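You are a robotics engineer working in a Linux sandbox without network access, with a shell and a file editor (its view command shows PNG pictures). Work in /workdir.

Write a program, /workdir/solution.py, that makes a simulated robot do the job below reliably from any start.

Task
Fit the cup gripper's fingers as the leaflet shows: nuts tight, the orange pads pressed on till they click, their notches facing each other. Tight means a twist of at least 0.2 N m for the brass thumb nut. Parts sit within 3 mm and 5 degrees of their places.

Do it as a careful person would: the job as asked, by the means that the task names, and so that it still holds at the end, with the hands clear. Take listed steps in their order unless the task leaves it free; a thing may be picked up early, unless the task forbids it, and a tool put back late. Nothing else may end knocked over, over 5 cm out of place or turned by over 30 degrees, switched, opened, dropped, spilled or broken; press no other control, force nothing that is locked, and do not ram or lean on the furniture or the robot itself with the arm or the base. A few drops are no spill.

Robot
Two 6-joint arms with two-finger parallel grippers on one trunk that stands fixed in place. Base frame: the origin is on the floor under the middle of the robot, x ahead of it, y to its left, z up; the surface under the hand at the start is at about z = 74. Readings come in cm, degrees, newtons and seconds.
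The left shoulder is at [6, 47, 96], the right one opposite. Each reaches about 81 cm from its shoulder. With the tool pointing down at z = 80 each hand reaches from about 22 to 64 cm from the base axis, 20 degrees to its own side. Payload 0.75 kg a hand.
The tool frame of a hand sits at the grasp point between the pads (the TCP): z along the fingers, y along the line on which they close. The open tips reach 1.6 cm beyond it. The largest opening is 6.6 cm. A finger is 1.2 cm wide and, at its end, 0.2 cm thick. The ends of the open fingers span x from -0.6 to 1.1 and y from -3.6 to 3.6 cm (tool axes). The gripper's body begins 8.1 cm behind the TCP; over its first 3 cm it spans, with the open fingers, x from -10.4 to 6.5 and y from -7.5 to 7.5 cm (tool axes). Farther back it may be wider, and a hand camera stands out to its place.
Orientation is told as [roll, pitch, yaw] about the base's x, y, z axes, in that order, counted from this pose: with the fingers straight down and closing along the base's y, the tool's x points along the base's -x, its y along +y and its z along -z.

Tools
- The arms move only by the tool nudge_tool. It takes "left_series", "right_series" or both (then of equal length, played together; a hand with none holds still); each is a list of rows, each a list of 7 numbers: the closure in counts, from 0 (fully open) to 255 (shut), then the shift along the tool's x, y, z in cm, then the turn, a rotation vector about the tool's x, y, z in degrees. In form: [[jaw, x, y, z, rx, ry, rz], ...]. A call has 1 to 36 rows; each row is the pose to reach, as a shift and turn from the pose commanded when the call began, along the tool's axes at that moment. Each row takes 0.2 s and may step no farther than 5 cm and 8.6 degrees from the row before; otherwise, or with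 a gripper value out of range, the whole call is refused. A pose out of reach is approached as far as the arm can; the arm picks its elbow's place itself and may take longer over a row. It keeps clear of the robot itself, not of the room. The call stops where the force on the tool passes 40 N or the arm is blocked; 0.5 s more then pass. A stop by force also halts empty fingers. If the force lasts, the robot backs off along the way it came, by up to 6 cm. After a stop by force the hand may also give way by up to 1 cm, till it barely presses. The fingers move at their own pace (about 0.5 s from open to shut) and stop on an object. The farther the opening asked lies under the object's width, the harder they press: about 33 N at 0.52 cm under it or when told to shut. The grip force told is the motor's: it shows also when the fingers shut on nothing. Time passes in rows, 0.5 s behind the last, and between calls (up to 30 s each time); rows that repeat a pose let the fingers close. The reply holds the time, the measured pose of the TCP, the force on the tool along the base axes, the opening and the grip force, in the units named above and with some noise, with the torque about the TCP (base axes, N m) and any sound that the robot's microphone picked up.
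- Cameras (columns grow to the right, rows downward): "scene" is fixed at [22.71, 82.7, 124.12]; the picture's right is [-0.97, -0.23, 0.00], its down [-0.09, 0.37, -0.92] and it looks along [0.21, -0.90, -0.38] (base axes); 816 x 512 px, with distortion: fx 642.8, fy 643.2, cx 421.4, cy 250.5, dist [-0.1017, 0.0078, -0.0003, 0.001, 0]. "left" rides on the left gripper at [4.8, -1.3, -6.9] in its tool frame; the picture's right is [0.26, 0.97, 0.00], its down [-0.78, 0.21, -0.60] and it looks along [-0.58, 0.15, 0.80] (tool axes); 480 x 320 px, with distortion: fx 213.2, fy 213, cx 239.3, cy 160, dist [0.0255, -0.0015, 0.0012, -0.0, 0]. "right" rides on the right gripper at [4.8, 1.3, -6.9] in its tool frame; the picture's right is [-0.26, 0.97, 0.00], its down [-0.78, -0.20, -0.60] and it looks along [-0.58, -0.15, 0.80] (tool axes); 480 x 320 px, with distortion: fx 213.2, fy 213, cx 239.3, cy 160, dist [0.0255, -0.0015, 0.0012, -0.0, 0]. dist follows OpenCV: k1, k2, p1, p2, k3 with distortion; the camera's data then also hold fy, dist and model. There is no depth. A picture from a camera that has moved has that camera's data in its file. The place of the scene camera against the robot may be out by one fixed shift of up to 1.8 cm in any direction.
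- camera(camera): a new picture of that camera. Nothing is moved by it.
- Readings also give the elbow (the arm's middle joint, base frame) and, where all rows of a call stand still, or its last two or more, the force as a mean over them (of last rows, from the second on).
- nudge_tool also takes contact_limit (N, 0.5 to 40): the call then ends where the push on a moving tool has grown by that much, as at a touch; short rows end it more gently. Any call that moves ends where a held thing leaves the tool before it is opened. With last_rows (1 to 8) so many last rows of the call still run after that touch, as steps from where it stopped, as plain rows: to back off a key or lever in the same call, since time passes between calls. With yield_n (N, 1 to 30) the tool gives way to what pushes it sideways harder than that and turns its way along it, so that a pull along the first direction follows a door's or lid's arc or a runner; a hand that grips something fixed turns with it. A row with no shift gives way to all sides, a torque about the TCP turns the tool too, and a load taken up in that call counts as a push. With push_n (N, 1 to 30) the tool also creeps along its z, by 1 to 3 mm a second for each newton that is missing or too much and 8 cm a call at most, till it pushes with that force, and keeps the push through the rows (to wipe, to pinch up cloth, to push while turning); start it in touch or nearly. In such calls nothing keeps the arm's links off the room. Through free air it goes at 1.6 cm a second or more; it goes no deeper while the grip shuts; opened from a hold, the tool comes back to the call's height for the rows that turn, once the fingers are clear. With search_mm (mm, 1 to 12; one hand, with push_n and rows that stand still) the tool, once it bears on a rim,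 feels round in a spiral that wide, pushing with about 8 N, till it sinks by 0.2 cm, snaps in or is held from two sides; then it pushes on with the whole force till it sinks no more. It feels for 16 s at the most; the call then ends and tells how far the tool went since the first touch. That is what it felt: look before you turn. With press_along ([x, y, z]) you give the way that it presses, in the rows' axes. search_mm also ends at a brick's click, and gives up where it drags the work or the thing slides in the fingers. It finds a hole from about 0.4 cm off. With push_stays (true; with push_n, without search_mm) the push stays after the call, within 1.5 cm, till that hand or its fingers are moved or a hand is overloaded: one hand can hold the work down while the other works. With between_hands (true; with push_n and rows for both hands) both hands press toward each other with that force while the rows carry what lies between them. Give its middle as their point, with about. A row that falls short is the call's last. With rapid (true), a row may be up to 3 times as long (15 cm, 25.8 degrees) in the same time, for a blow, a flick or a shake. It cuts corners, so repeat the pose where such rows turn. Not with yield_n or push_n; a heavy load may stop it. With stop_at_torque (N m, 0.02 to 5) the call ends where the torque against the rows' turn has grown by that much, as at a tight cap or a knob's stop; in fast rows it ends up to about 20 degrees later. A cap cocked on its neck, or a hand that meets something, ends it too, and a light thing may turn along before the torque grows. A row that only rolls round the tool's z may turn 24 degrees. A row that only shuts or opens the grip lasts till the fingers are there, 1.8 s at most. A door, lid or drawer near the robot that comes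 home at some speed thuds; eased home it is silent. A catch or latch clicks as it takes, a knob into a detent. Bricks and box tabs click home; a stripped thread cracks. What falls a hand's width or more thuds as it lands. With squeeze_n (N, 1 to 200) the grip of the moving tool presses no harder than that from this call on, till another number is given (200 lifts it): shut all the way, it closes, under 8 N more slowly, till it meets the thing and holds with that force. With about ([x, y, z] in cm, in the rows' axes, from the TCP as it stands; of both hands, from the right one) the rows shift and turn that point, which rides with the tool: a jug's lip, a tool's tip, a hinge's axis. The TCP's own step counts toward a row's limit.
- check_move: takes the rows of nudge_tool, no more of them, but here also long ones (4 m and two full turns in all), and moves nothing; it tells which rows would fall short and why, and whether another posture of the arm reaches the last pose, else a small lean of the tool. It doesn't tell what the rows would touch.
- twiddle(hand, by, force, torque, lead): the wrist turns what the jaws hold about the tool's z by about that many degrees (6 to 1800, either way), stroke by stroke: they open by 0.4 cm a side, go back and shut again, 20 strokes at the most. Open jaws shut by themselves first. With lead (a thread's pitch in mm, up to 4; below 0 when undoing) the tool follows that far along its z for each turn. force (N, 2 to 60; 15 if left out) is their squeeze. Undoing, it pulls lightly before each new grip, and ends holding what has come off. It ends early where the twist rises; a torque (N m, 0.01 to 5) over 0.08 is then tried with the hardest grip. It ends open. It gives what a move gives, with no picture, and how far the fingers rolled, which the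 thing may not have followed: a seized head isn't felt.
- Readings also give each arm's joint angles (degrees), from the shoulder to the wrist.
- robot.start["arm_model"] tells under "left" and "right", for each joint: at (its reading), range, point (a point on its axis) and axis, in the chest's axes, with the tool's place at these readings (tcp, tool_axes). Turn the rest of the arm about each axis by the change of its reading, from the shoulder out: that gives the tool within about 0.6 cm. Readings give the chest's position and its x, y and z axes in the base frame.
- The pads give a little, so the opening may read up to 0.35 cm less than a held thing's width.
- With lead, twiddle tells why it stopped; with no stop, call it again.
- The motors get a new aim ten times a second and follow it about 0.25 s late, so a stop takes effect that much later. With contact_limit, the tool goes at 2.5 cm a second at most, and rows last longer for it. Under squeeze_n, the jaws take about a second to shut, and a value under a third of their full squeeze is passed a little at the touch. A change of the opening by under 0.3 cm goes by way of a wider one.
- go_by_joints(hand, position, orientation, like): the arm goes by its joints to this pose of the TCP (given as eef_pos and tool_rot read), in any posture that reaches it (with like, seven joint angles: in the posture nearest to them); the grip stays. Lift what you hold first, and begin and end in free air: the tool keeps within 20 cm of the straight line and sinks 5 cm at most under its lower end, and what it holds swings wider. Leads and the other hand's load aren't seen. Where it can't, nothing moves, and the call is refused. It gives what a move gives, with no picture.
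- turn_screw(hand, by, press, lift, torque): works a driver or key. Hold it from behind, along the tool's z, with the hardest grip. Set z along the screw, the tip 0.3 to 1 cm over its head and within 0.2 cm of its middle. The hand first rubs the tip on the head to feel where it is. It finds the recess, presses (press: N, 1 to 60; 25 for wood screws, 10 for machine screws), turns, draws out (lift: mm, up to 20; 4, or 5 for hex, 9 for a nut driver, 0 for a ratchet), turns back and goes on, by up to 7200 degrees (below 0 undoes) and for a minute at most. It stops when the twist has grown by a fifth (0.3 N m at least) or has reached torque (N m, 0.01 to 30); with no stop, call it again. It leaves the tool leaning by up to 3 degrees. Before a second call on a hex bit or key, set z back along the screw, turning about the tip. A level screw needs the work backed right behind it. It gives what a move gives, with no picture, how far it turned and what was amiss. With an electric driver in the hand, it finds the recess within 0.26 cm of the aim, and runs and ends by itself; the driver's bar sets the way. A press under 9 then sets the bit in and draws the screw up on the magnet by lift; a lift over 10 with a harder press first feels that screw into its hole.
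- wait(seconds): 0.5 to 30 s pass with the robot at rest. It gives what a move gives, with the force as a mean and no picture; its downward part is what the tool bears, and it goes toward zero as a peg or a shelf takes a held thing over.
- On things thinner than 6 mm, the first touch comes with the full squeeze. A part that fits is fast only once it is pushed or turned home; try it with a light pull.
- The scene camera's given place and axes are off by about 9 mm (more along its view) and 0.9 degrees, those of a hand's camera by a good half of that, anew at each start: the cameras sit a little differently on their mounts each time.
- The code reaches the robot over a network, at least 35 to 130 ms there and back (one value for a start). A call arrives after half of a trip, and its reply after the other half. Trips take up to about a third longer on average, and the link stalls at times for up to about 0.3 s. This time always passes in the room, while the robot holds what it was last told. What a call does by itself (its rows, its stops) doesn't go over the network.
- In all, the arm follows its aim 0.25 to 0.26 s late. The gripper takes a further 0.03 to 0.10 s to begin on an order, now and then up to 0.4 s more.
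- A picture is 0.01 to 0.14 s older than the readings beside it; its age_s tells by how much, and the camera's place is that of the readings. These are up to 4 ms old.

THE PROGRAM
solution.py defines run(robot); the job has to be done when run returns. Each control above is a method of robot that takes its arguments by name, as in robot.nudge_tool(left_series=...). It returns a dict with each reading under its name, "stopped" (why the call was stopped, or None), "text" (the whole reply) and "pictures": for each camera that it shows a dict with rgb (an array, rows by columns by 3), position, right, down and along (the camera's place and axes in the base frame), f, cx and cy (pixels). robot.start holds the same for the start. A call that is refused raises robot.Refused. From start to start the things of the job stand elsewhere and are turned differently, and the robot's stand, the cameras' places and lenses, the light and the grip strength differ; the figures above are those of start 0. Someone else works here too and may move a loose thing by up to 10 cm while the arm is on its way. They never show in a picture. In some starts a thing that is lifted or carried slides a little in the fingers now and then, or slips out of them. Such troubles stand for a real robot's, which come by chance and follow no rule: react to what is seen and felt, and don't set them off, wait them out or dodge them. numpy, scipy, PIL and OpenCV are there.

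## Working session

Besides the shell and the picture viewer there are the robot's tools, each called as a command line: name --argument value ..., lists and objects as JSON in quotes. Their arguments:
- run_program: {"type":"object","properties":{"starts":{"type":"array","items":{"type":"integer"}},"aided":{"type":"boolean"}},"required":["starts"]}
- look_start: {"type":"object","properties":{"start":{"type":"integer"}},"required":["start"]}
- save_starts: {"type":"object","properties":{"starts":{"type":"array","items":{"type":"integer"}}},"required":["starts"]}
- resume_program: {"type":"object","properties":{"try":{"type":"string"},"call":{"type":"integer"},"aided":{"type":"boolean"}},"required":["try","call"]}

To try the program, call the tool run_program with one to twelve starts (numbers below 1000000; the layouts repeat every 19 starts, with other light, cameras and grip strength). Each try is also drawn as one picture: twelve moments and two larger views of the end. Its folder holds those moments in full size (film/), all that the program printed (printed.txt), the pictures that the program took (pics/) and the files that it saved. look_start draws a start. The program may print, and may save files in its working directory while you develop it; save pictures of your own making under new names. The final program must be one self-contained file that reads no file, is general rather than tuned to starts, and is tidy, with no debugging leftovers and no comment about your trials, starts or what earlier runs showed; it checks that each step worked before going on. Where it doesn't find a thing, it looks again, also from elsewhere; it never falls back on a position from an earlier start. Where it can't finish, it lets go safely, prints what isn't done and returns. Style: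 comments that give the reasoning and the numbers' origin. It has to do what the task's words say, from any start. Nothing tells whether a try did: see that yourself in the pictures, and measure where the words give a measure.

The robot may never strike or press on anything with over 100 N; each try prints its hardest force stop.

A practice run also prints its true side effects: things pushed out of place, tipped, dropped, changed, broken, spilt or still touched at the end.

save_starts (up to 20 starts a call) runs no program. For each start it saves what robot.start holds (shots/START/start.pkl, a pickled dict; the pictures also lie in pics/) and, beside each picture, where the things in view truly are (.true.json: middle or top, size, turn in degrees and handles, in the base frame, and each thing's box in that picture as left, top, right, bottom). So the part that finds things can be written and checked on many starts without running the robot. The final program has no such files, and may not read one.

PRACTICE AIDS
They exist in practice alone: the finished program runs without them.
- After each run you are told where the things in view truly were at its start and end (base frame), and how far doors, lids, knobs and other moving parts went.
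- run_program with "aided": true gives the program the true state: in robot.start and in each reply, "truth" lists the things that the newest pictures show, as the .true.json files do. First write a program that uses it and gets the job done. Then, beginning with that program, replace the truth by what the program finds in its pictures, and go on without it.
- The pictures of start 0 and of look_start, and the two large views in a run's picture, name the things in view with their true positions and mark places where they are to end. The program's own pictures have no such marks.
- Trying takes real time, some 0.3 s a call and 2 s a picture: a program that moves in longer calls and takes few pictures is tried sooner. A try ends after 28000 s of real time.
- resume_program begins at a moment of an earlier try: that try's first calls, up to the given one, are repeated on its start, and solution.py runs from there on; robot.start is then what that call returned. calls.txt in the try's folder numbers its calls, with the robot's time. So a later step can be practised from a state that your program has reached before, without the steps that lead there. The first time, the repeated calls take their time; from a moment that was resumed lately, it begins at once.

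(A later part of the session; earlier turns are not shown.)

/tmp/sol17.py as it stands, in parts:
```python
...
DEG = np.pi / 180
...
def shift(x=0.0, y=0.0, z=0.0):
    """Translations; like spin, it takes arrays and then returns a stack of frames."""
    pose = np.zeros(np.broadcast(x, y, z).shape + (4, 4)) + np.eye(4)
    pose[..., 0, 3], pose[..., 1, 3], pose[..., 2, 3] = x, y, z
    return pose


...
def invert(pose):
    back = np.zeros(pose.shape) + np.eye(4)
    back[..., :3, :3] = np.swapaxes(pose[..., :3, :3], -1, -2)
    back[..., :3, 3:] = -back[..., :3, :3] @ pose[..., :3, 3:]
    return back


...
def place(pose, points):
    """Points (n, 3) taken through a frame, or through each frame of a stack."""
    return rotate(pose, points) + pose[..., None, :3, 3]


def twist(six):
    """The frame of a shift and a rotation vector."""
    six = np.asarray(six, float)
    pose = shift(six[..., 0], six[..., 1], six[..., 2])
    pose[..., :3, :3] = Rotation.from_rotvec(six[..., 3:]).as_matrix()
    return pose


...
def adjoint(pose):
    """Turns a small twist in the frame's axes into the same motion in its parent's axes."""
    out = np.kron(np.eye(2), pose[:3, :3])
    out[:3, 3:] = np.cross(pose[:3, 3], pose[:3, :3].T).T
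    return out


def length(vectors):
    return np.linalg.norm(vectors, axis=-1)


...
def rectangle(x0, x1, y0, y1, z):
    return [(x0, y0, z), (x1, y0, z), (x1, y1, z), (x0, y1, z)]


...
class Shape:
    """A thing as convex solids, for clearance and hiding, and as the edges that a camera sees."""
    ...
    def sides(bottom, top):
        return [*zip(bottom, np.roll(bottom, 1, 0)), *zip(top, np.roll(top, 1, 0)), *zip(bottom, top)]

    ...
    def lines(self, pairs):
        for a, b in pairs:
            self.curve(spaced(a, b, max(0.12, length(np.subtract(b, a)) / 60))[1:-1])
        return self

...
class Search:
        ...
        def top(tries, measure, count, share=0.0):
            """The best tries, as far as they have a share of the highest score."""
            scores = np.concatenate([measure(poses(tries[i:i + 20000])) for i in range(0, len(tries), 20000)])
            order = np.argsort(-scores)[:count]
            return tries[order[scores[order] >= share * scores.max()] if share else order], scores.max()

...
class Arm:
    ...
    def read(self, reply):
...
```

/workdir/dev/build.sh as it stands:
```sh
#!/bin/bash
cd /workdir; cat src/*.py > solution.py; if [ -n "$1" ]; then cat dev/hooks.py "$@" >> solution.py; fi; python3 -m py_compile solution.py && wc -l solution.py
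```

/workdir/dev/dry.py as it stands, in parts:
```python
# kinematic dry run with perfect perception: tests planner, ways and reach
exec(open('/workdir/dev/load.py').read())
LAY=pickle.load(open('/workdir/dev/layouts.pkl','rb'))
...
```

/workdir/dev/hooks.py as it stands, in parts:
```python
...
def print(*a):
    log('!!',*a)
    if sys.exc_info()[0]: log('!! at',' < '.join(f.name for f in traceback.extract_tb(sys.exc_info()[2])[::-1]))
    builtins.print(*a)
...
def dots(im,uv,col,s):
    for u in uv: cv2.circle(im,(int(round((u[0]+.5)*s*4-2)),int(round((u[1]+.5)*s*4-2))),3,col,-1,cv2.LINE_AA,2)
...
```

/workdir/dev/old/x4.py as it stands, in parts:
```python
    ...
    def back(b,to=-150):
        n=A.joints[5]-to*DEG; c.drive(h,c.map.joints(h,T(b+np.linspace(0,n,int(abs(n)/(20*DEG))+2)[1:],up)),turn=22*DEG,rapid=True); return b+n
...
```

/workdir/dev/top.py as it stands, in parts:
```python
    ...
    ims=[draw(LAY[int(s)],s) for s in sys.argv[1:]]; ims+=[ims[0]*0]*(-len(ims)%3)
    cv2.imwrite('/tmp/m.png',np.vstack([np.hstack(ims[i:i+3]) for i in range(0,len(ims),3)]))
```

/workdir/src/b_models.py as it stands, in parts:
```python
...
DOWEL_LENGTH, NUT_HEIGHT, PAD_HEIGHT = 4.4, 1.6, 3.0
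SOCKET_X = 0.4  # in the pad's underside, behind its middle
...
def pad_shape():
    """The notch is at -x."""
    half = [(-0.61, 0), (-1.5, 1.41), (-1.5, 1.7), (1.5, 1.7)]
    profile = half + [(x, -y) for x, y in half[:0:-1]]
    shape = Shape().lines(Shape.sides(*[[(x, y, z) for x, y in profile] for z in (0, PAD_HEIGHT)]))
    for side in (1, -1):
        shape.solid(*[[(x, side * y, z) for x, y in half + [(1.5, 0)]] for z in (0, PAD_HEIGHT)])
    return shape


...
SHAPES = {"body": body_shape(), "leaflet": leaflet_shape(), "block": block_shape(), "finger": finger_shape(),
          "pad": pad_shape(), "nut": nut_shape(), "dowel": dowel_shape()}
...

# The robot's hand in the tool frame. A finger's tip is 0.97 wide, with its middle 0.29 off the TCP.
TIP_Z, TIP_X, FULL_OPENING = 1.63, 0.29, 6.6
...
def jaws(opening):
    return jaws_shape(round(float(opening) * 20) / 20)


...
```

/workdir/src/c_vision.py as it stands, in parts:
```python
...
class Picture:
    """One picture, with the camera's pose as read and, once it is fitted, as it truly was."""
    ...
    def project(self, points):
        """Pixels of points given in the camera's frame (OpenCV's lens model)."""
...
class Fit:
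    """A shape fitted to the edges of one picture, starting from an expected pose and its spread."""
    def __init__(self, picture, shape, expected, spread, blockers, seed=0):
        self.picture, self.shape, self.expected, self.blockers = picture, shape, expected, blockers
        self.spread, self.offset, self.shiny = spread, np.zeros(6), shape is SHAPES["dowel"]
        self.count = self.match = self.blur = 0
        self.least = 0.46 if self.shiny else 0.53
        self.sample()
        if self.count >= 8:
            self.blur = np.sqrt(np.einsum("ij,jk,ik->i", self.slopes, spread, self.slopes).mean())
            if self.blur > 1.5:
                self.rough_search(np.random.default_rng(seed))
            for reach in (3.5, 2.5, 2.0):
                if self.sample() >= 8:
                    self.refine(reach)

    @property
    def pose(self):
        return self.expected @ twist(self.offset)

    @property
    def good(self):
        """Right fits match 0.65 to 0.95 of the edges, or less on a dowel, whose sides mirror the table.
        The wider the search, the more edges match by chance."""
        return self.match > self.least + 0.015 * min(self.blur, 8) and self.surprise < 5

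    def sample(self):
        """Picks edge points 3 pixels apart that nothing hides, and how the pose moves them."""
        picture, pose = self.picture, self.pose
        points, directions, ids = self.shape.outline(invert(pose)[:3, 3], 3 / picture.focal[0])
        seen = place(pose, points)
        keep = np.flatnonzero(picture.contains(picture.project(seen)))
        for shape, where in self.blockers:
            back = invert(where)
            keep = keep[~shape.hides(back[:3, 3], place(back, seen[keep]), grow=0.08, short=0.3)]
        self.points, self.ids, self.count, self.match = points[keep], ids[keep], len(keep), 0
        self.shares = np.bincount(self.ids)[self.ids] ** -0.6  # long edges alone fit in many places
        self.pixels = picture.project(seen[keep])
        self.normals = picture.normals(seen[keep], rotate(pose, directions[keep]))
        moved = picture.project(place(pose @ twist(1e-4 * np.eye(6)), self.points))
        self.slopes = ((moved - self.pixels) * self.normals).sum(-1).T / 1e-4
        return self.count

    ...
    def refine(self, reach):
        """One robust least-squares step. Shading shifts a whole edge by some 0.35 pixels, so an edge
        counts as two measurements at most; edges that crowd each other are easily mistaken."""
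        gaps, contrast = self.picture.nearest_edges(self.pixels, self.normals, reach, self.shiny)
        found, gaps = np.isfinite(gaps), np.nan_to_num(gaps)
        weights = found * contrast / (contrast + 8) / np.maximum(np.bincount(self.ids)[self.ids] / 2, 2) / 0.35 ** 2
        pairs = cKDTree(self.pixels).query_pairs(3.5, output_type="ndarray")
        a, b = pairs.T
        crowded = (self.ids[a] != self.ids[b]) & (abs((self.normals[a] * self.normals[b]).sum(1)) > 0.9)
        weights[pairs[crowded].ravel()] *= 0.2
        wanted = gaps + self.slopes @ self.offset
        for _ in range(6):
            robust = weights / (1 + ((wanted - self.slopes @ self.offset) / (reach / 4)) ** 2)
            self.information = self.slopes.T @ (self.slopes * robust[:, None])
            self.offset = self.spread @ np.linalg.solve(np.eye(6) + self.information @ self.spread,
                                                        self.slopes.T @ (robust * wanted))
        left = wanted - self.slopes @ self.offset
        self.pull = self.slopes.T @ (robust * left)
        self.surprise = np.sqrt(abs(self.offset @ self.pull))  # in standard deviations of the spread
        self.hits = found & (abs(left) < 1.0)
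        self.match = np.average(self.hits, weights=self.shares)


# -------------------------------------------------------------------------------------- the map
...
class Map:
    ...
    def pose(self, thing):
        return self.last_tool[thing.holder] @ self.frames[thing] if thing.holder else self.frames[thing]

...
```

```bash
cd /workdir; cat > dev/t_shots.py <<'E'
exec(open('/workdir/dev/load.py').read())
ims=[]
for run in sys.argv[2:]:
    for s in pickle.load(open(f'/workdir/runs/{run}/shots.pkl','rb')):
        if s['kind']!=sys.argv[1]: continue
        p=Picture(s['camera'],s['pic']); c=p.project(place(invert(s['pose'])@s['thing'],[SHAPES[s['kind']].middle]))[0]
        im=cv2.getRectSubPix(np.array(s['pic']['rgb'],np.uint8),(90,90),tuple(map(float,c))); im=cv2.resize(im,None,fx=4,fy=4,interpolation=cv2.INTER_CUBIC)
        cv2.putText(im,'%s f%d n%d'%(run[-2:],s['face'],s['n']),(4,14),0,.5,(255,255,0)); ims.append(im)
while len(ims)%4: ims.append(ims[0]*0)
cv2.imwrite('/tmp/m.png',np.vstack([np.hstack(ims[i:i+4]) for i in range(0,len(ims),4)])[...,::-1])
E
cat dev/load.py; python3 dev/t_shots.py pad 025_start15; awk '{n=substr($1,2)+0} (n>=93 && n<=101)' runs/025_start15/log.txt | cut -c1-250
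```

```text
exec(open('/workdir/dev/lib.py').read())
_h=open('/workdir/dev/old/hooks_v1.py').read(); NOW={}
exec(_h[_h.index('def thaw'):_h.index('def guarded')])
def truth_of(s):
    out=[]
    for f in glob.glob(f'/workdir/shots/{s%19}/pics/*.true.json'):
        d=json.load(open(f)); d=d['things'] if isinstance(d,dict) else d
        for t in d:
            if not any(t['name']==o['name'] and t['centre']==o['centre'] for o in out): out.append(t)
    return out
def survey_of(s):
    d=glob.glob(f'/workdir/runs/0[01][09]_start{s}')[0]; c=thaw(Cell,None,sorted(glob.glob(d+'/state_*.pkl'))[0]); pics=[]
    for v in pickle.load(open(d+'/pics.pkl','rb')):
        p=Picture.__new__(Picture); vars(p).update(v); p.rgb=np.float32(p.rgb)
        p.develop()
        p.robot_parts=[] if p.camera=='scene' else [(jaws(6.6),invert(c.map.frames[p.camera,'mount']))]; p.pose=c.map.camera(p); pics.append(p)
    return c,pics
[93 200]    nudge l 3  [36.32, -5.48, 77.57] F [5.1, -4.8, -5.8] M [-0.01, -0.03, 0.0] w 3.17
[94 201]    nudge l 3  [36.9, -4.33, 79.88] F [6.2, -6.7, -4.6] M [-0.04, -0.07, 0.02] w 3.17
[95 201]   pic l bo:40/0.72/1.0/1.9 FI:275/0.91/3.2/5.0
[95 201]     held finger left [36.47 -5.24 82.02] [ 0.7 -0.5 58.9] TRUE [36.2, -5.7, 82.1] 57.0 1 in hand [-2.14  0.01 -0.89] [-0.61  0.01 -0.79]
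[95 201] = set_down finger
[96 207]    nudge l 22  [31.76, 9.44, 87.41] F [3.5, -3.6, -3.2] M [0.01, -0.03, -0.08] w 3.17
[97 208]    nudge l 6  [30.85, 11.25, 86.66] F [-1.2, 2.2, 24.4] M [0.07, 0.37, -0.25] w 3.22
[98 208]   pic l bo:13/1.00/1.5/0.1 FI:281/0.58/3.4/6.8 FI:282/0.58/13.7/6.1 FI:282/0.87/26.2/0.9
[98 208]     held finger left [32.18 13.5  85.49] [-80.1 -88.2 -40. ] TRUE [32.0, 13.1, 85.4] -36.0 90 in hand [-2.13  0.01 -1.13] [-0.57 -0.02 -0.82]
[99 214]    nudge l 7  [29.14, 9.13, 83.5] F [-0.7, 1.4, 1.7] M [0.07, 0.03, 0.05] w 3.17 stops so far: 1, the hardest at 40 N stopped in row 7 (left hand): the force on the tool passed its limit at 40 N (the readings are from after the stop); the co
[99 214] !! lay: stopped in row 7 (left hand): the force on the tool passed its limit at 40 N (the readings are from after the stop); the commanded pose is now the measured one
[99 214] !! at drive < trace < straight < set_down < g < lay < _run
[100 215]    nudge l 4  [29.82, 10.97, 86.11] F [3.8, -1.9, -4.9] M [-0.01, -0.06, 0.07] w 3.17 stops so far: 1, the hardest at 40 N
[100 215] = set_down finger
[101 222]    nudge l 25  [35.19, 0.13, 80.08] F [0.5, -1.3, 0.4] M [0.1, 0.01, 0.04] w 3.13 stops so far: 1, the hardest at 40 N
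```

View /tmp/m.png

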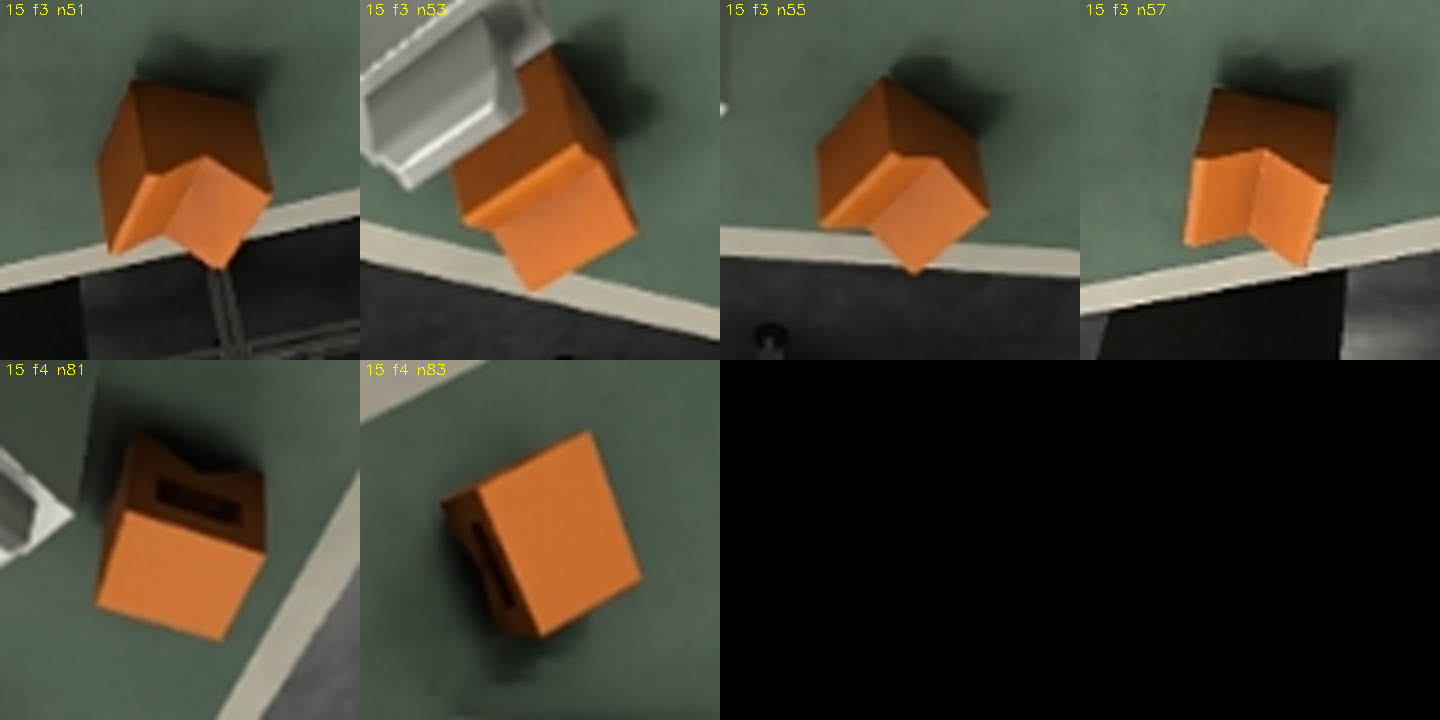

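```bash
cd /workdir; cat > dev/t_sock.py <<'E'
exec(open('/workdir/dev/load.py').read())
ims=[]
for s in pickle.load(open(f'/workdir/runs/025_start15/shots.pkl','rb')):
    if s['n'] in (81,):
        p=Picture(s['camera'],s['pic']); T=invert(s['pose'])@s['thing']
        g=np.mgrid[-2:2:.01,-2:2:.01]; pts=np.c_[g[0].ravel(),g[1].ravel(),np.zeros(g[0].size)]
        uv=p.project(place(T,pts)).reshape(400,400,2).astype(np.float32)
        im=cv2.remap(np.array(s['pic']['rgb'],np.float32),uv,None,cv2.INTER_CUBIC)[...,0]
        print('x',[(round(-2+.01*i,2),int(im[i,170:230].mean())) for i in range(130,370,8)])
        print('y',[(round(-2+.01*i,2),int(im[225:255,i].mean())) for i in list(range(20,130,8))+list(range(272,390,8))])
E
python3 dev/t_sock.py; python3 dev/t_shots.py nut 025_start15 025_start2 025_start8
```

```text
x [(-0.7, 22), (-0.62, 34), (-0.54, 42), (-0.46, 44), (-0.38, 45), (-0.3, 46), (-0.22, 46), (-0.14, 44), (-0.06, 37), (0.02, 28), (0.1, 22), (0.18, 20), (0.26, 20), (0.34, 21), (0.42, 20), (0.5, 20), (0.58, 18), (0.66, 16), (0.74, 17), (0.82, 29), (0.9, 48), (0.98, 60), (1.06, 63), (1.14, 62), (1.22, 61), (1.3, 58), (1.38, 68), (1.46, 113), (1.54, 172), (1.62, 201)]
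y [(-1.8, 80), (-1.72, 75), (-1.64, 50), (-1.56, 51), (-1.48, 54), (-1.4, 56), (-1.32, 55), (-1.24, 56), (-1.16, 58), (-1.08, 45), (-1.0, 32), (-0.92, 24), (-0.84, 16), (-0.76, 14), (0.72, 12), (0.8, 12), (0.88, 13), (0.96, 15), (1.04, 29), (1.12, 45), (1.2, 50), (1.28, 50), (1.36, 51), (1.44, 49), (1.52, 47), (1.6, 44), (1.68, 46), (1.76, 50), (1.84, 42)]
```

View /tmp/m.png

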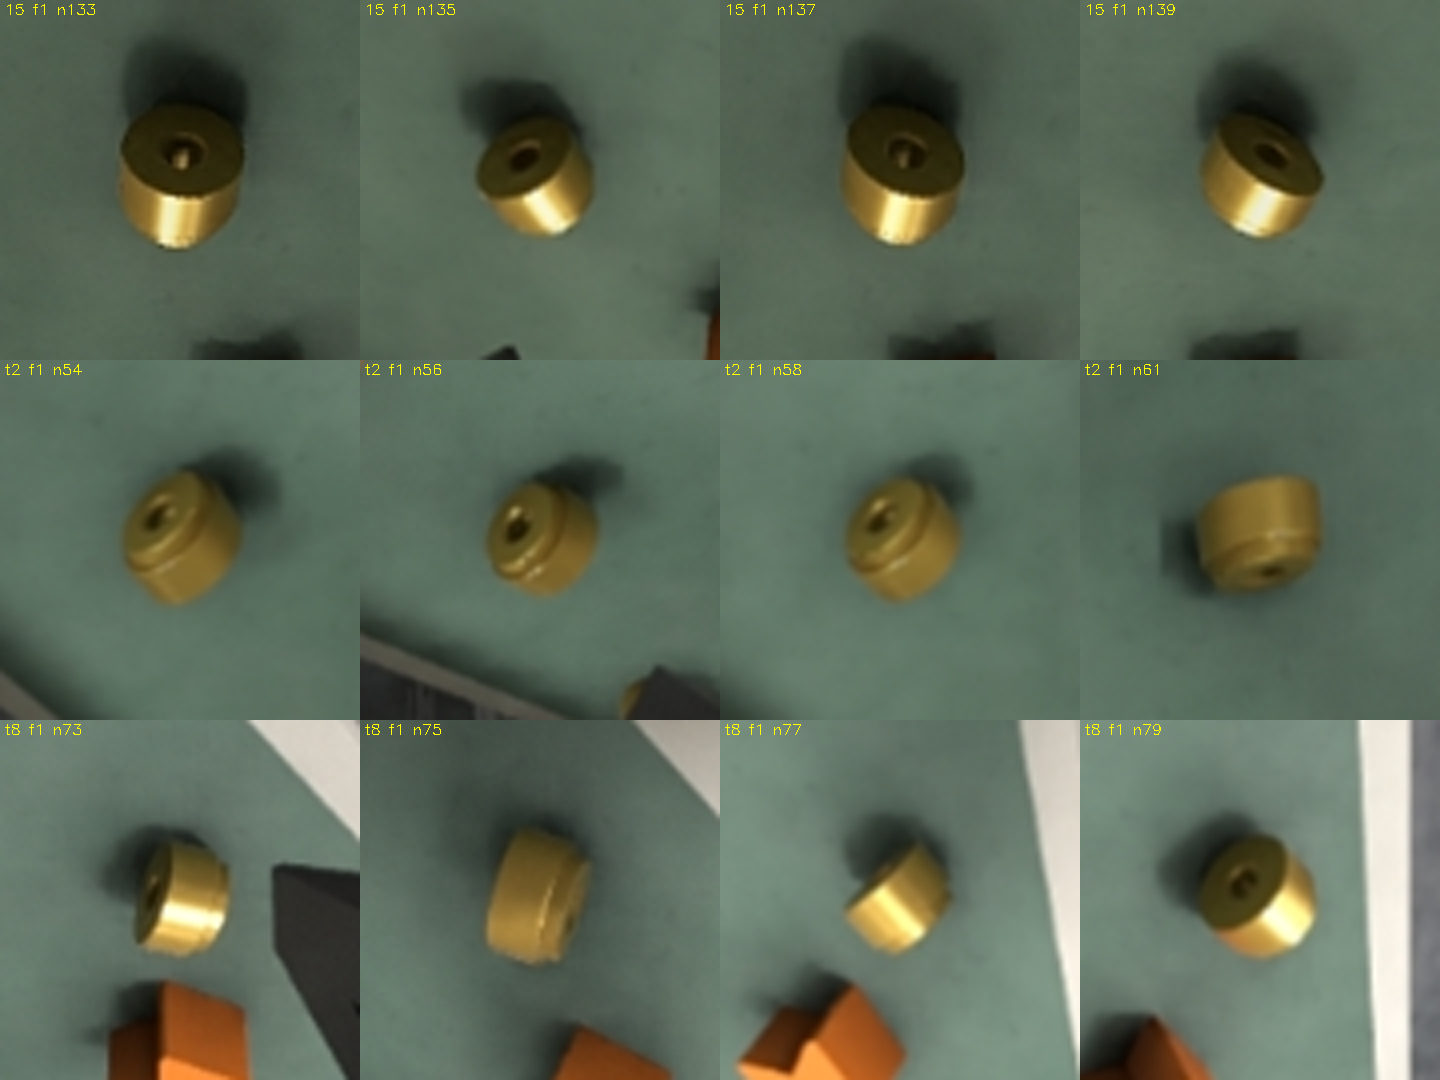

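```bash
cd /workdir; python3 - <<'E'
import re
def sub(f,a,b,n=1):
    s=open(f).read(); assert s.count(a)>=1,(f,a); open(f,'w').write(s.replace(a,b,n))
sub('src/b_models.py','''    """The notch is at -x."""
    half = [(-0.61, 0), (-1.5, 1.41), (-1.5, 1.7), (1.5, 1.7)]
    profile = half + [(x, -y) for x, y in half[:0:-1]]
    shape = Shape().lines(Shape.sides(*[[(x, y, z) for x, y in profile] for z in (0, PAD_HEIGHT)]))
''','''    """The notch is at -x. Only the socket tells the underside from the top."""
    half = [(-0.61, 0), (-1.5, 1.41), (-1.5, 1.7), (1.5, 1.7)]
    profile = half + [(x, -y) for x, y in half[:0:-1]]
    socket = rectangle(SOCKET_X - 0.44, SOCKET_X + 0.44, -1.06, 1.06, 0)
    shape = Shape().lines(Shape.sides(*[[(x, y, z) for x, y in profile] for z in (0, PAD_HEIGHT)]))
    shape.lines(zip(socket, np.roll(socket, 1, 0)))
''')
sub('src/b_models.py','''# The robot's hand in the tool frame.''','''def lookalikes(kind, pose):
    """The poses that fill about the same room: a pad is nearly a cube, a nut nearly a cylinder."""
    shape, turns = SHAPES[kind], {"pad": Rotation.create_group("O"), "nut": Rotation.create_group("C2", "X")}
    if kind not in turns:
        return pose[None]
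    poses = pose @ shift(*shape.middle) @ twist(np.pad(turns[kind].as_rotvec(), ((0, 0), (3, 0)))) @ shift(*-shape.middle)
    return shift(z=place(pose, shape.wire)[:, 2].min() - place(poses, shape.wire)[..., 2].min(1)) @ poses


# The robot's hand in the tool frame.''')
sub('src/c_vision.py','''        self.count = self.match = self.blur = 0
''','''        self.count = self.match = self.blur = self.evidence = 0
''')
sub('src/c_vision.py','''        self.match = np.average(self.hits, weights=self.shares)
''','''        self.match = np.average(self.hits, weights=self.shares)
        self.evidence = (self.match - 0.6) * self.shares.sum()  # between rival poses, more edges count for more
''')
E
dev/build.sh; cat dev/lib.py | head -20; cat > dev/t_riv.py <<'E'
exec(open('/workdir/dev/load.py').read())
def ev(p,kind,T,back,blockers):
    out=[]
    for P in lookalikes(kind,T):
        e=back@P; A=adjoint(invert(P)@shift(*place(P,[SHAPES[kind].middle])[0]))
        sp=A@np.diag(np.square([.15,.15,.05,.5*DEG,.5*DEG,2*DEG]))@A.T
        f=Fit(p,SHAPES[kind],e,sp,blockers); out.append(f.evidence)
    return np.array(out)
def ident(kind): 
    return int(np.argmin([abs(P-np.eye(4)).sum() for P in lookalikes(kind,np.eye(4))]))
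for run in sys.argv[2:]:
    if sys.argv[1]=='shots':
        for s in pickle.load(open(f'/workdir/runs/{run}/shots.pkl','rb')):
            if s['kind'] not in ('pad','nut'): continue
            p=Picture(s['camera'],s['pic']); back=invert(s['pose']); t0=time.time()
            e=ev(p,s['kind'],s['thing'],back,[(jaws(o),T) for o,T in s['parts']]+[(SHAPES[k],back@T) for k,T in s['others']]); i=ident(s['kind'])
            print(run,s['kind'],s['face'],s['n'],'true %.1f'%e[i],'rivals',np.sort(np.delete(e,i))[::-1][:4].round(1),'%.1fs'%(time.time()-t0))
    else:
        res={'pad':[],'nut':[]}
        for d in pickle.load(open(f'/workdir/runs/{run}/dump.pkl','rb')):
            if d['kind'] not in res or d['held']: continue
            T=d['camera']@d['expected']
            if T[2,3]>78 or length(d['expected'][:3,3])>30: continue
            p=Picture('left',d['rgb']); back=invert(d['camera'])
            e=ev(p,d['kind'],T,back,[(jaws(d['opening']),invert(d['mount']))]+[(SHAPES[k],P) for k,P in d['others']]); i=ident(d['kind'])
            res[d['kind']].append('%d:%.0f/%+.1f'%(d['n'],e[i],e[i]-np.delete(e,i).max()))
        for k,v in res.items(): print(run,k,' '.join(v))
E
export OMP_NUM_THREADS=1 OPENBLAS_NUM_THREADS=1; python3 dev/t_riv.py shots 025_start15 025_start2 025_start8 > /tmp/a.txt & python3 dev/t_riv.py dump 024_start0 024_start11 024_start4 024_start12; wait; cat /tmp/a.txt
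```

```text
1897 solution.py
import glob,pickle,sys,time,json,os
import numpy as np
np.set_printoptions(suppress=True,linewidth=220,precision=2)
for _f in sorted(glob.glob('/workdir/src/*.py')): exec(compile(open(_f).read(),_f,'exec'))
KIND={'steel dowel':'dowel','gripper finger':'finger','brass thumb nut':'nut','finger pad':'pad','dowel block':'block','leaflet':'leaflet'}
HALF=dict(dowel=2.2,finger=4,nut=.8,pad=1.5,block=1.1)
def truth_things(tr):
    out=[]
    for t in tr:
        k=KIND.get(t['name'])
        if k=='leaflet': out.append((k,shift(*t['centre'][:2],74)@spin(Z,(t['yaw']+90)*DEG)@shift(-9.5)))
        elif k:
            M=shift(*t['centre'])@spin(Z,(t['yaw']+90*(k=='block'))*DEG)@spin(X,np.pi/2*(t['tilt']>45))@shift(z=-HALF[k]); out.append((k,M))
            if k=='block': out.append(('body',shift(*(np.array(t['centre'])+[3.5,-21.5,-1.1]))))
    return out
def dots(im,uv,col,s):
    for u in uv: cv2.circle(im,(int(round((u[0]+.5)*s*4-2)),int(round((u[1]+.5)*s*4-2))),3,col,-1,cv2.LINE_AA,2)
def drawfits(pic,fits,s=2,title=''):
    im=cv2.resize(pic.rgb[...,::-1].clip(0,255).astype(np.uint8),None,fx=s,fy=s,interpolation=cv2.INTER_CUBIC)
    for sh,M in pic.robot_parts:
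024_start0 pad 497:7/-3.9 499:9/+2.9 501:11/+4.5 533:8/+4.6 535:9/+5.0 537:7/+3.2 549:7/+3.1 552:9/+4.5 554:8/+3.1 556:8/+3.7 577:-3/-12.0 580:-3/-11.1 582:-2/-11.1 584:-1/-9.9 588:-3/-12.3 590:-4/-14.3 602:-3/-11.1 605:-2/-11.9 607:-4/-10.7 609:-2/-10.6 630:8/+4.3 633:9/+5.1 635:9/+4.2 647:8/+4.3 652:7/+4.2 654:8/+5.4 656:9/+5.7
024_start0 nut 185:4/+8.0 187:5/+7.6 189:5/+6.4 355:4/+1.9 357:6/+5.6 359:5/+7.2 361:4/+5.0
024_start11 pad 524:9/+3.6 526:10/+5.7 528:10/+5.5 540:9/+5.0 544:8/+3.9 546:9/+4.0 548:7/+2.7 570:9/+6.0 572:10/+5.8 574:9/+5.4
024_start11 nut 147:4/+2.4 149:4/+3.3 151:4/+4.5 359:4/+4.6 361:-9/+1.5 365:-8/+0.3 367:-8/+0.2 369:-9/+0.2 389:2/+2.9 391:4/+5.2 393:4/+7.3
024_start4 pad 516:9/+4.1 518:10/+5.2 520:11/-3.0 532:9/+3.3 536:10/+4.3 538:10/+5.4 540:11/+4.0 562:7/+3.5 564:9/+2.7 566:11/+6.2
024_start4 nut 199:5/+3.6 201:5/+6.2 203:3/+7.1 205:3/+7.7 384:4/+3.5 386:5/+5.2 388:6/+9.2
024_start12 pad 430:10/-0.3 432:10/+0.3 434:10/+1.3 446:11/+0.0 450:9/+2.5 452:6/+2.3 454:9/+4.4 482:9/+4.3 484:10/+4.3 486:11/+2.2
024_start12 nut 166:3/+4.0 168:5/+7.2 170:5/+5.6 297:3/+5.5 299:3/+6.3 301:5/+8.7
025_start15 pad 3 51 true 7.7 rivals [6.2 4.9 2.7 0.7] 0.3s
025_start15 pad 3 53 true 7.3 rivals [4.  3.9 3.7 3.4] 0.7s
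025_start15 pad 3 55 true 8.8 rivals [5.8 3.6 3.4 1.9] 0.3s
025_start15 pad 3 57 true 7.2 rivals [6.3 5.4 2.9 0. ] 0.2s
025_start15 pad 4 81 true 10.0 rivals [7.6 2.7 1.  0.9] 0.6s
025_start15 pad 4 83 true 10.7 rivals [8.  4.7 4.2 3.4] 0.7s
025_start15 nut 1 133 true 4.5 rivals [0.2] 0.1s
025_start15 nut 1 135 true 3.5 rivals [0.7] 0.0s
025_start15 nut 1 137 true 4.1 rivals [-0.1] 0.0s
025_start15 nut 1 139 true 4.5 rivals [0.7] 0.0s
025_start2 nut 1 54 true 3.6 rivals [0.9] 0.0s
025_start2 nut 1 56 true 3.0 rivals [0.5] 0.0s
025_start2 nut 1 58 true 4.2 rivals [1.] 0.0s
025_start2 nut 1 61 true 3.2 rivals [0.7] 0.0s
025_start8 nut 1 73 true 3.2 rivals [0.8] 0.0s
025_start8 nut 1 75 true 3.5 rivals [0.] 0.1s
025_start8 nut 1 77 true 2.4 rivals [0.2] 0.0s
025_start8 nut 1 79 true 4.0 rivals [-0.2] 0.0s
```

```bash
cd /workdir; cat > dev/t_riv2.py <<'E'
exec(open('/workdir/dev/load.py').read())
ims=[]
for run,n in [('024_start0',497),('024_start4',520),('024_start12',430),('024_start12',446)]:
    d=[d for d in pickle.load(open(f'/workdir/runs/{run}/dump.pkl','rb')) if d['n']==n][0]
    T=d['camera']@d['expected']; p=Picture('left',d['rgb']); back=invert(d['camera']); kind='pad'
    bl=[(jaws(d['opening']),invert(d['mount']))]+[(SHAPES[k],P) for k,P in d['others']]; F=[]
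    for P in lookalikes(kind,T):
        A=adjoint(invert(P)@shift(*place(P,[SHAPES[kind].middle])[0]))
        F.append((Fit(p,SHAPES[kind],back@P,A@np.diag(np.square([.15,.15,.05,.5*DEG,.5*DEG,2*DEG]))@A.T,bl),invert(T)@P))
    F.sort(key=lambda f:(abs(f[1]-np.eye(4)).sum()>.1,-f[0].evidence)); c=p.project(place(d['expected'],[SHAPES[kind].middle]))[0]
    for f,R in F[:2]:
        im=cv2.resize(np.array(d['rgb']['rgb'],np.uint8),None,fx=4,fy=4,interpolation=cv2.INTER_CUBIC)
        dots(im,f.pixels[f.hits],(0,255,0),4); dots(im,f.pixels[~f.hits],(0,0,255),4)
        im=cv2.getRectSubPix(im,(400,400),tuple(map(float,c*4))); cv2.putText(im,'%d m%.2f e%.1f %s'%(n,f.match,f.evidence,Rotation.from_matrix(R[:3,:3]).as_rotvec(degrees=True).round()),(4,14),0,.5,(255,255,0)); ims.append(im)
cv2.imwrite('/tmp/m.png',np.vstack([np.hstack(ims[i:i+4]) for i in range(0,len(ims),4)])[...,::-1])
E
python3 dev/t_riv2.py
```

```text
(no output)
```

View /tmp/m.png

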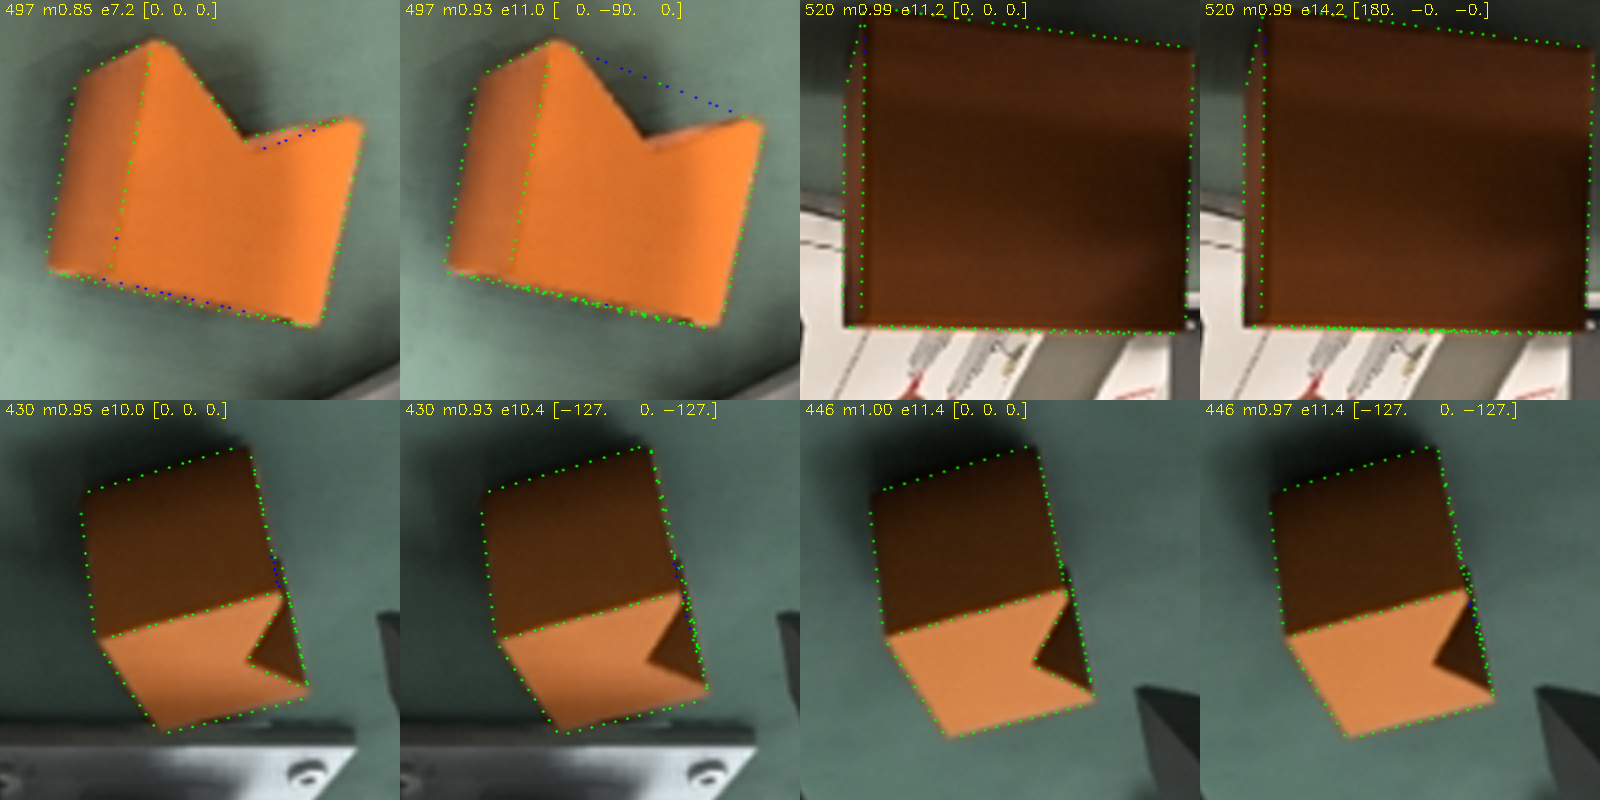

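```bash
cd /workdir; python3 - <<'E'
def sub(f,a,b,n=1):
    s=open(f).read(); assert s.count(a)>=1,(f,a); open(f,'w').write(s.replace(a,b,n))
sub('src/c_vision.py','''        self.count = self.match = self.blur = self.evidence = 0
''','''        self.count = self.match = self.blur = 0
''')
sub('src/c_vision.py','''        self.evidence = (self.match - 0.6) * self.shares.sum()  # between rival poses, more edges count for more
''','')
sub('src/c_vision.py','''    def sample(self):''','''    @property
    def evidence(self):
        """For choosing between poses: the length of the edges found, less that of those missed.
        Edges that fall together in the picture count once."""
        if not self.match:
            return 0
        crowd = np.exp(-0.5 * (length(self.pixels - self.pixels[:, None]) / 2) ** 2).sum(1)
        return ((self.hits - 0.6) / crowd).sum()

    def sample(self):''')
E
export OMP_NUM_THREADS=1 OPENBLAS_NUM_THREADS=1; python3 dev/t_riv.py shots 025_start15 025_start2  > /tmp/a.txt & python3 dev/t_riv.py dump 024_start0 024_start11 024_start4 024_start12 024_start7 024_start8 024_start15; wait; cat /tmp/a.txt
```

```text
024_start0 pad 497:17/+1.5 499:23/+6.2 501:34/+10.2 533:21/+10.5 535:25/+12.6 537:24/+13.8 549:20/+8.5 552:22/+11.5 554:20/+9.4 556:28/+14.4 577:-7/-30.8 580:-2/-20.0 582:-3/-27.1 584:2/-17.4 588:-9/-35.5 590:-13/-44.5 602:-7/-29.2 605:-6/-26.1 607:-7/-18.9 609:-4/-20.1 630:23/+9.9 633:26/+12.1 635:26/+11.7 647:22/+10.9 652:16/+8.5 654:18/+9.7 656:25/+14.7
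024_start0 nut 185:15/+29.1 187:16/+28.4 189:20/+29.6 355:13/+10.0 357:18/+17.5 359:19/+25.0 361:18/+23.8
024_start11 pad 524:20/+8.6 526:22/+10.3 528:27/+13.5 540:20/+10.3 544:17/+4.8 546:19/+5.2 548:24/+8.5 570:19/+10.7 572:23/+12.7 574:29/+15.5
024_start11 nut 147:14/+11.2 149:15/+17.5 151:17/+25.8 359:13/+17.2 361:-28/+5.7 365:-18/-18.5 367:0/+0.0 369:0/+0.0 389:8/+13.5 391:14/+21.6 393:19/+34.0
024_start4 pad 516:22/+5.4 518:25/+8.1 520:27/+0.4 532:21/+6.6 536:22/+10.5 538:24/+12.0 540:29/+13.8 562:17/+6.4 564:21/+8.7 566:28/+15.5
024_start4 nut 199:13/+11.4 201:15/+20.6 203:14/+31.6 205:12/+32.2 384:13/+14.3 386:17/+20.1 388:24/+30.1
024_start12 pad 430:20/+1.7 432:21/+2.1 434:25/+2.1 446:21/+2.6 450:17/+8.3 452:15/+6.7 454:23/+11.7 482:24/+10.8 484:26/+10.7 486:31/+5.6
024_start12 nut 166:9/+15.3 168:16/+22.8 170:21/+23.6 297:12/+21.4 299:14/+29.7 301:28/+51.1
024_start7 pad 630:16/+4.3 634:16/+15.9 639:21/+5.3 641:20/+7.1 653:20/+6.9 657:16/+4.1 659:18/+5.1 661:31/+16.9 663:31/+18.2 675:17/+9.5 679:18/+9.4 681:21/+11.6 683:18/+6.4 703:21/+9.5 705:16/+5.6 707:20/+7.6
024_start7 nut 273:14/+16.1 275:16/+28.3 277:19/+45.1 466:7/+17.1 468:6/+18.5 470:9/+25.7
024_start8 pad 557:19/+8.5 559:23/+10.5 561:31/+15.6 563:28/+12.4 575:19/+9.7 579:20/+6.0 581:22/+5.3 583:25/+0.0 609:19/+10.3 611:22/+10.6 613:18/+11.5
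024_start8 nut 164:10/+14.2 166:13/+22.2 168:13/+29.4 356:11/+12.0 358:8/+17.0 360:21/+22.7 372:13/+11.9 376:15/+16.7 378:16/+18.5 380:16/+34.6
024_start15 pad 527:19/+10.9 529:21/+9.7 531:26/+13.1 554:17/+11.2 556:17/+8.9 558:25/+13.3 570:20/+10.0 574:16/+8.9 576:18/+9.6 578:26/+13.5
024_start15 nut 182:14/+26.5 184:17/+30.5 186:20/+28.6 363:14/+13.1 365:0/+0.0 369:0/+22.5 371:0/+0.0 373:0/+0.0 393:13/+10.9 395:15/+18.3 397:16/+31.6
025_start15 pad 3 51 true 13.9 rivals [10.9  8.7  5.4  2.9] 0.3s
025_start15 pad 3 53 true 11.3 rivals [8.4 7.8 7.6 7.1] 0.6s
025_start15 pad 3 55 true 14.1 rivals [10.2  7.8  6.6  5.2] 0.3s
025_start15 pad 3 57 true 11.8 rivals [10.2  9.   4.6  1.4] 0.3s
025_start15 pad 4 81 true 17.5 rivals [14.2  5.3  5.2  3.9] 0.6s
025_start15 pad 4 83 true 15.7 rivals [14.6  6.   5.1  5.1] 0.7s
025_start15 nut 1 133 true 11.1 rivals [-1.7] 0.1s
025_start15 nut 1 135 true 7.7 rivals [-0.4] 0.1s
025_start15 nut 1 137 true 10.4 rivals [-3.3] 0.1s
025_start15 nut 1 139 true 9.8 rivals [-0.5] 0.0s
025_start2 nut 1 54 true 8.0 rivals [0.1] 0.0s
025_start2 nut 1 56 true 7.0 rivals [0.2] 0.0s
025_start2 nut 1 58 true 9.0 rivals [0.8] 0.0s
025_start2 nut 1 61 true 7.9 rivals [0.8] 0.1s
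```

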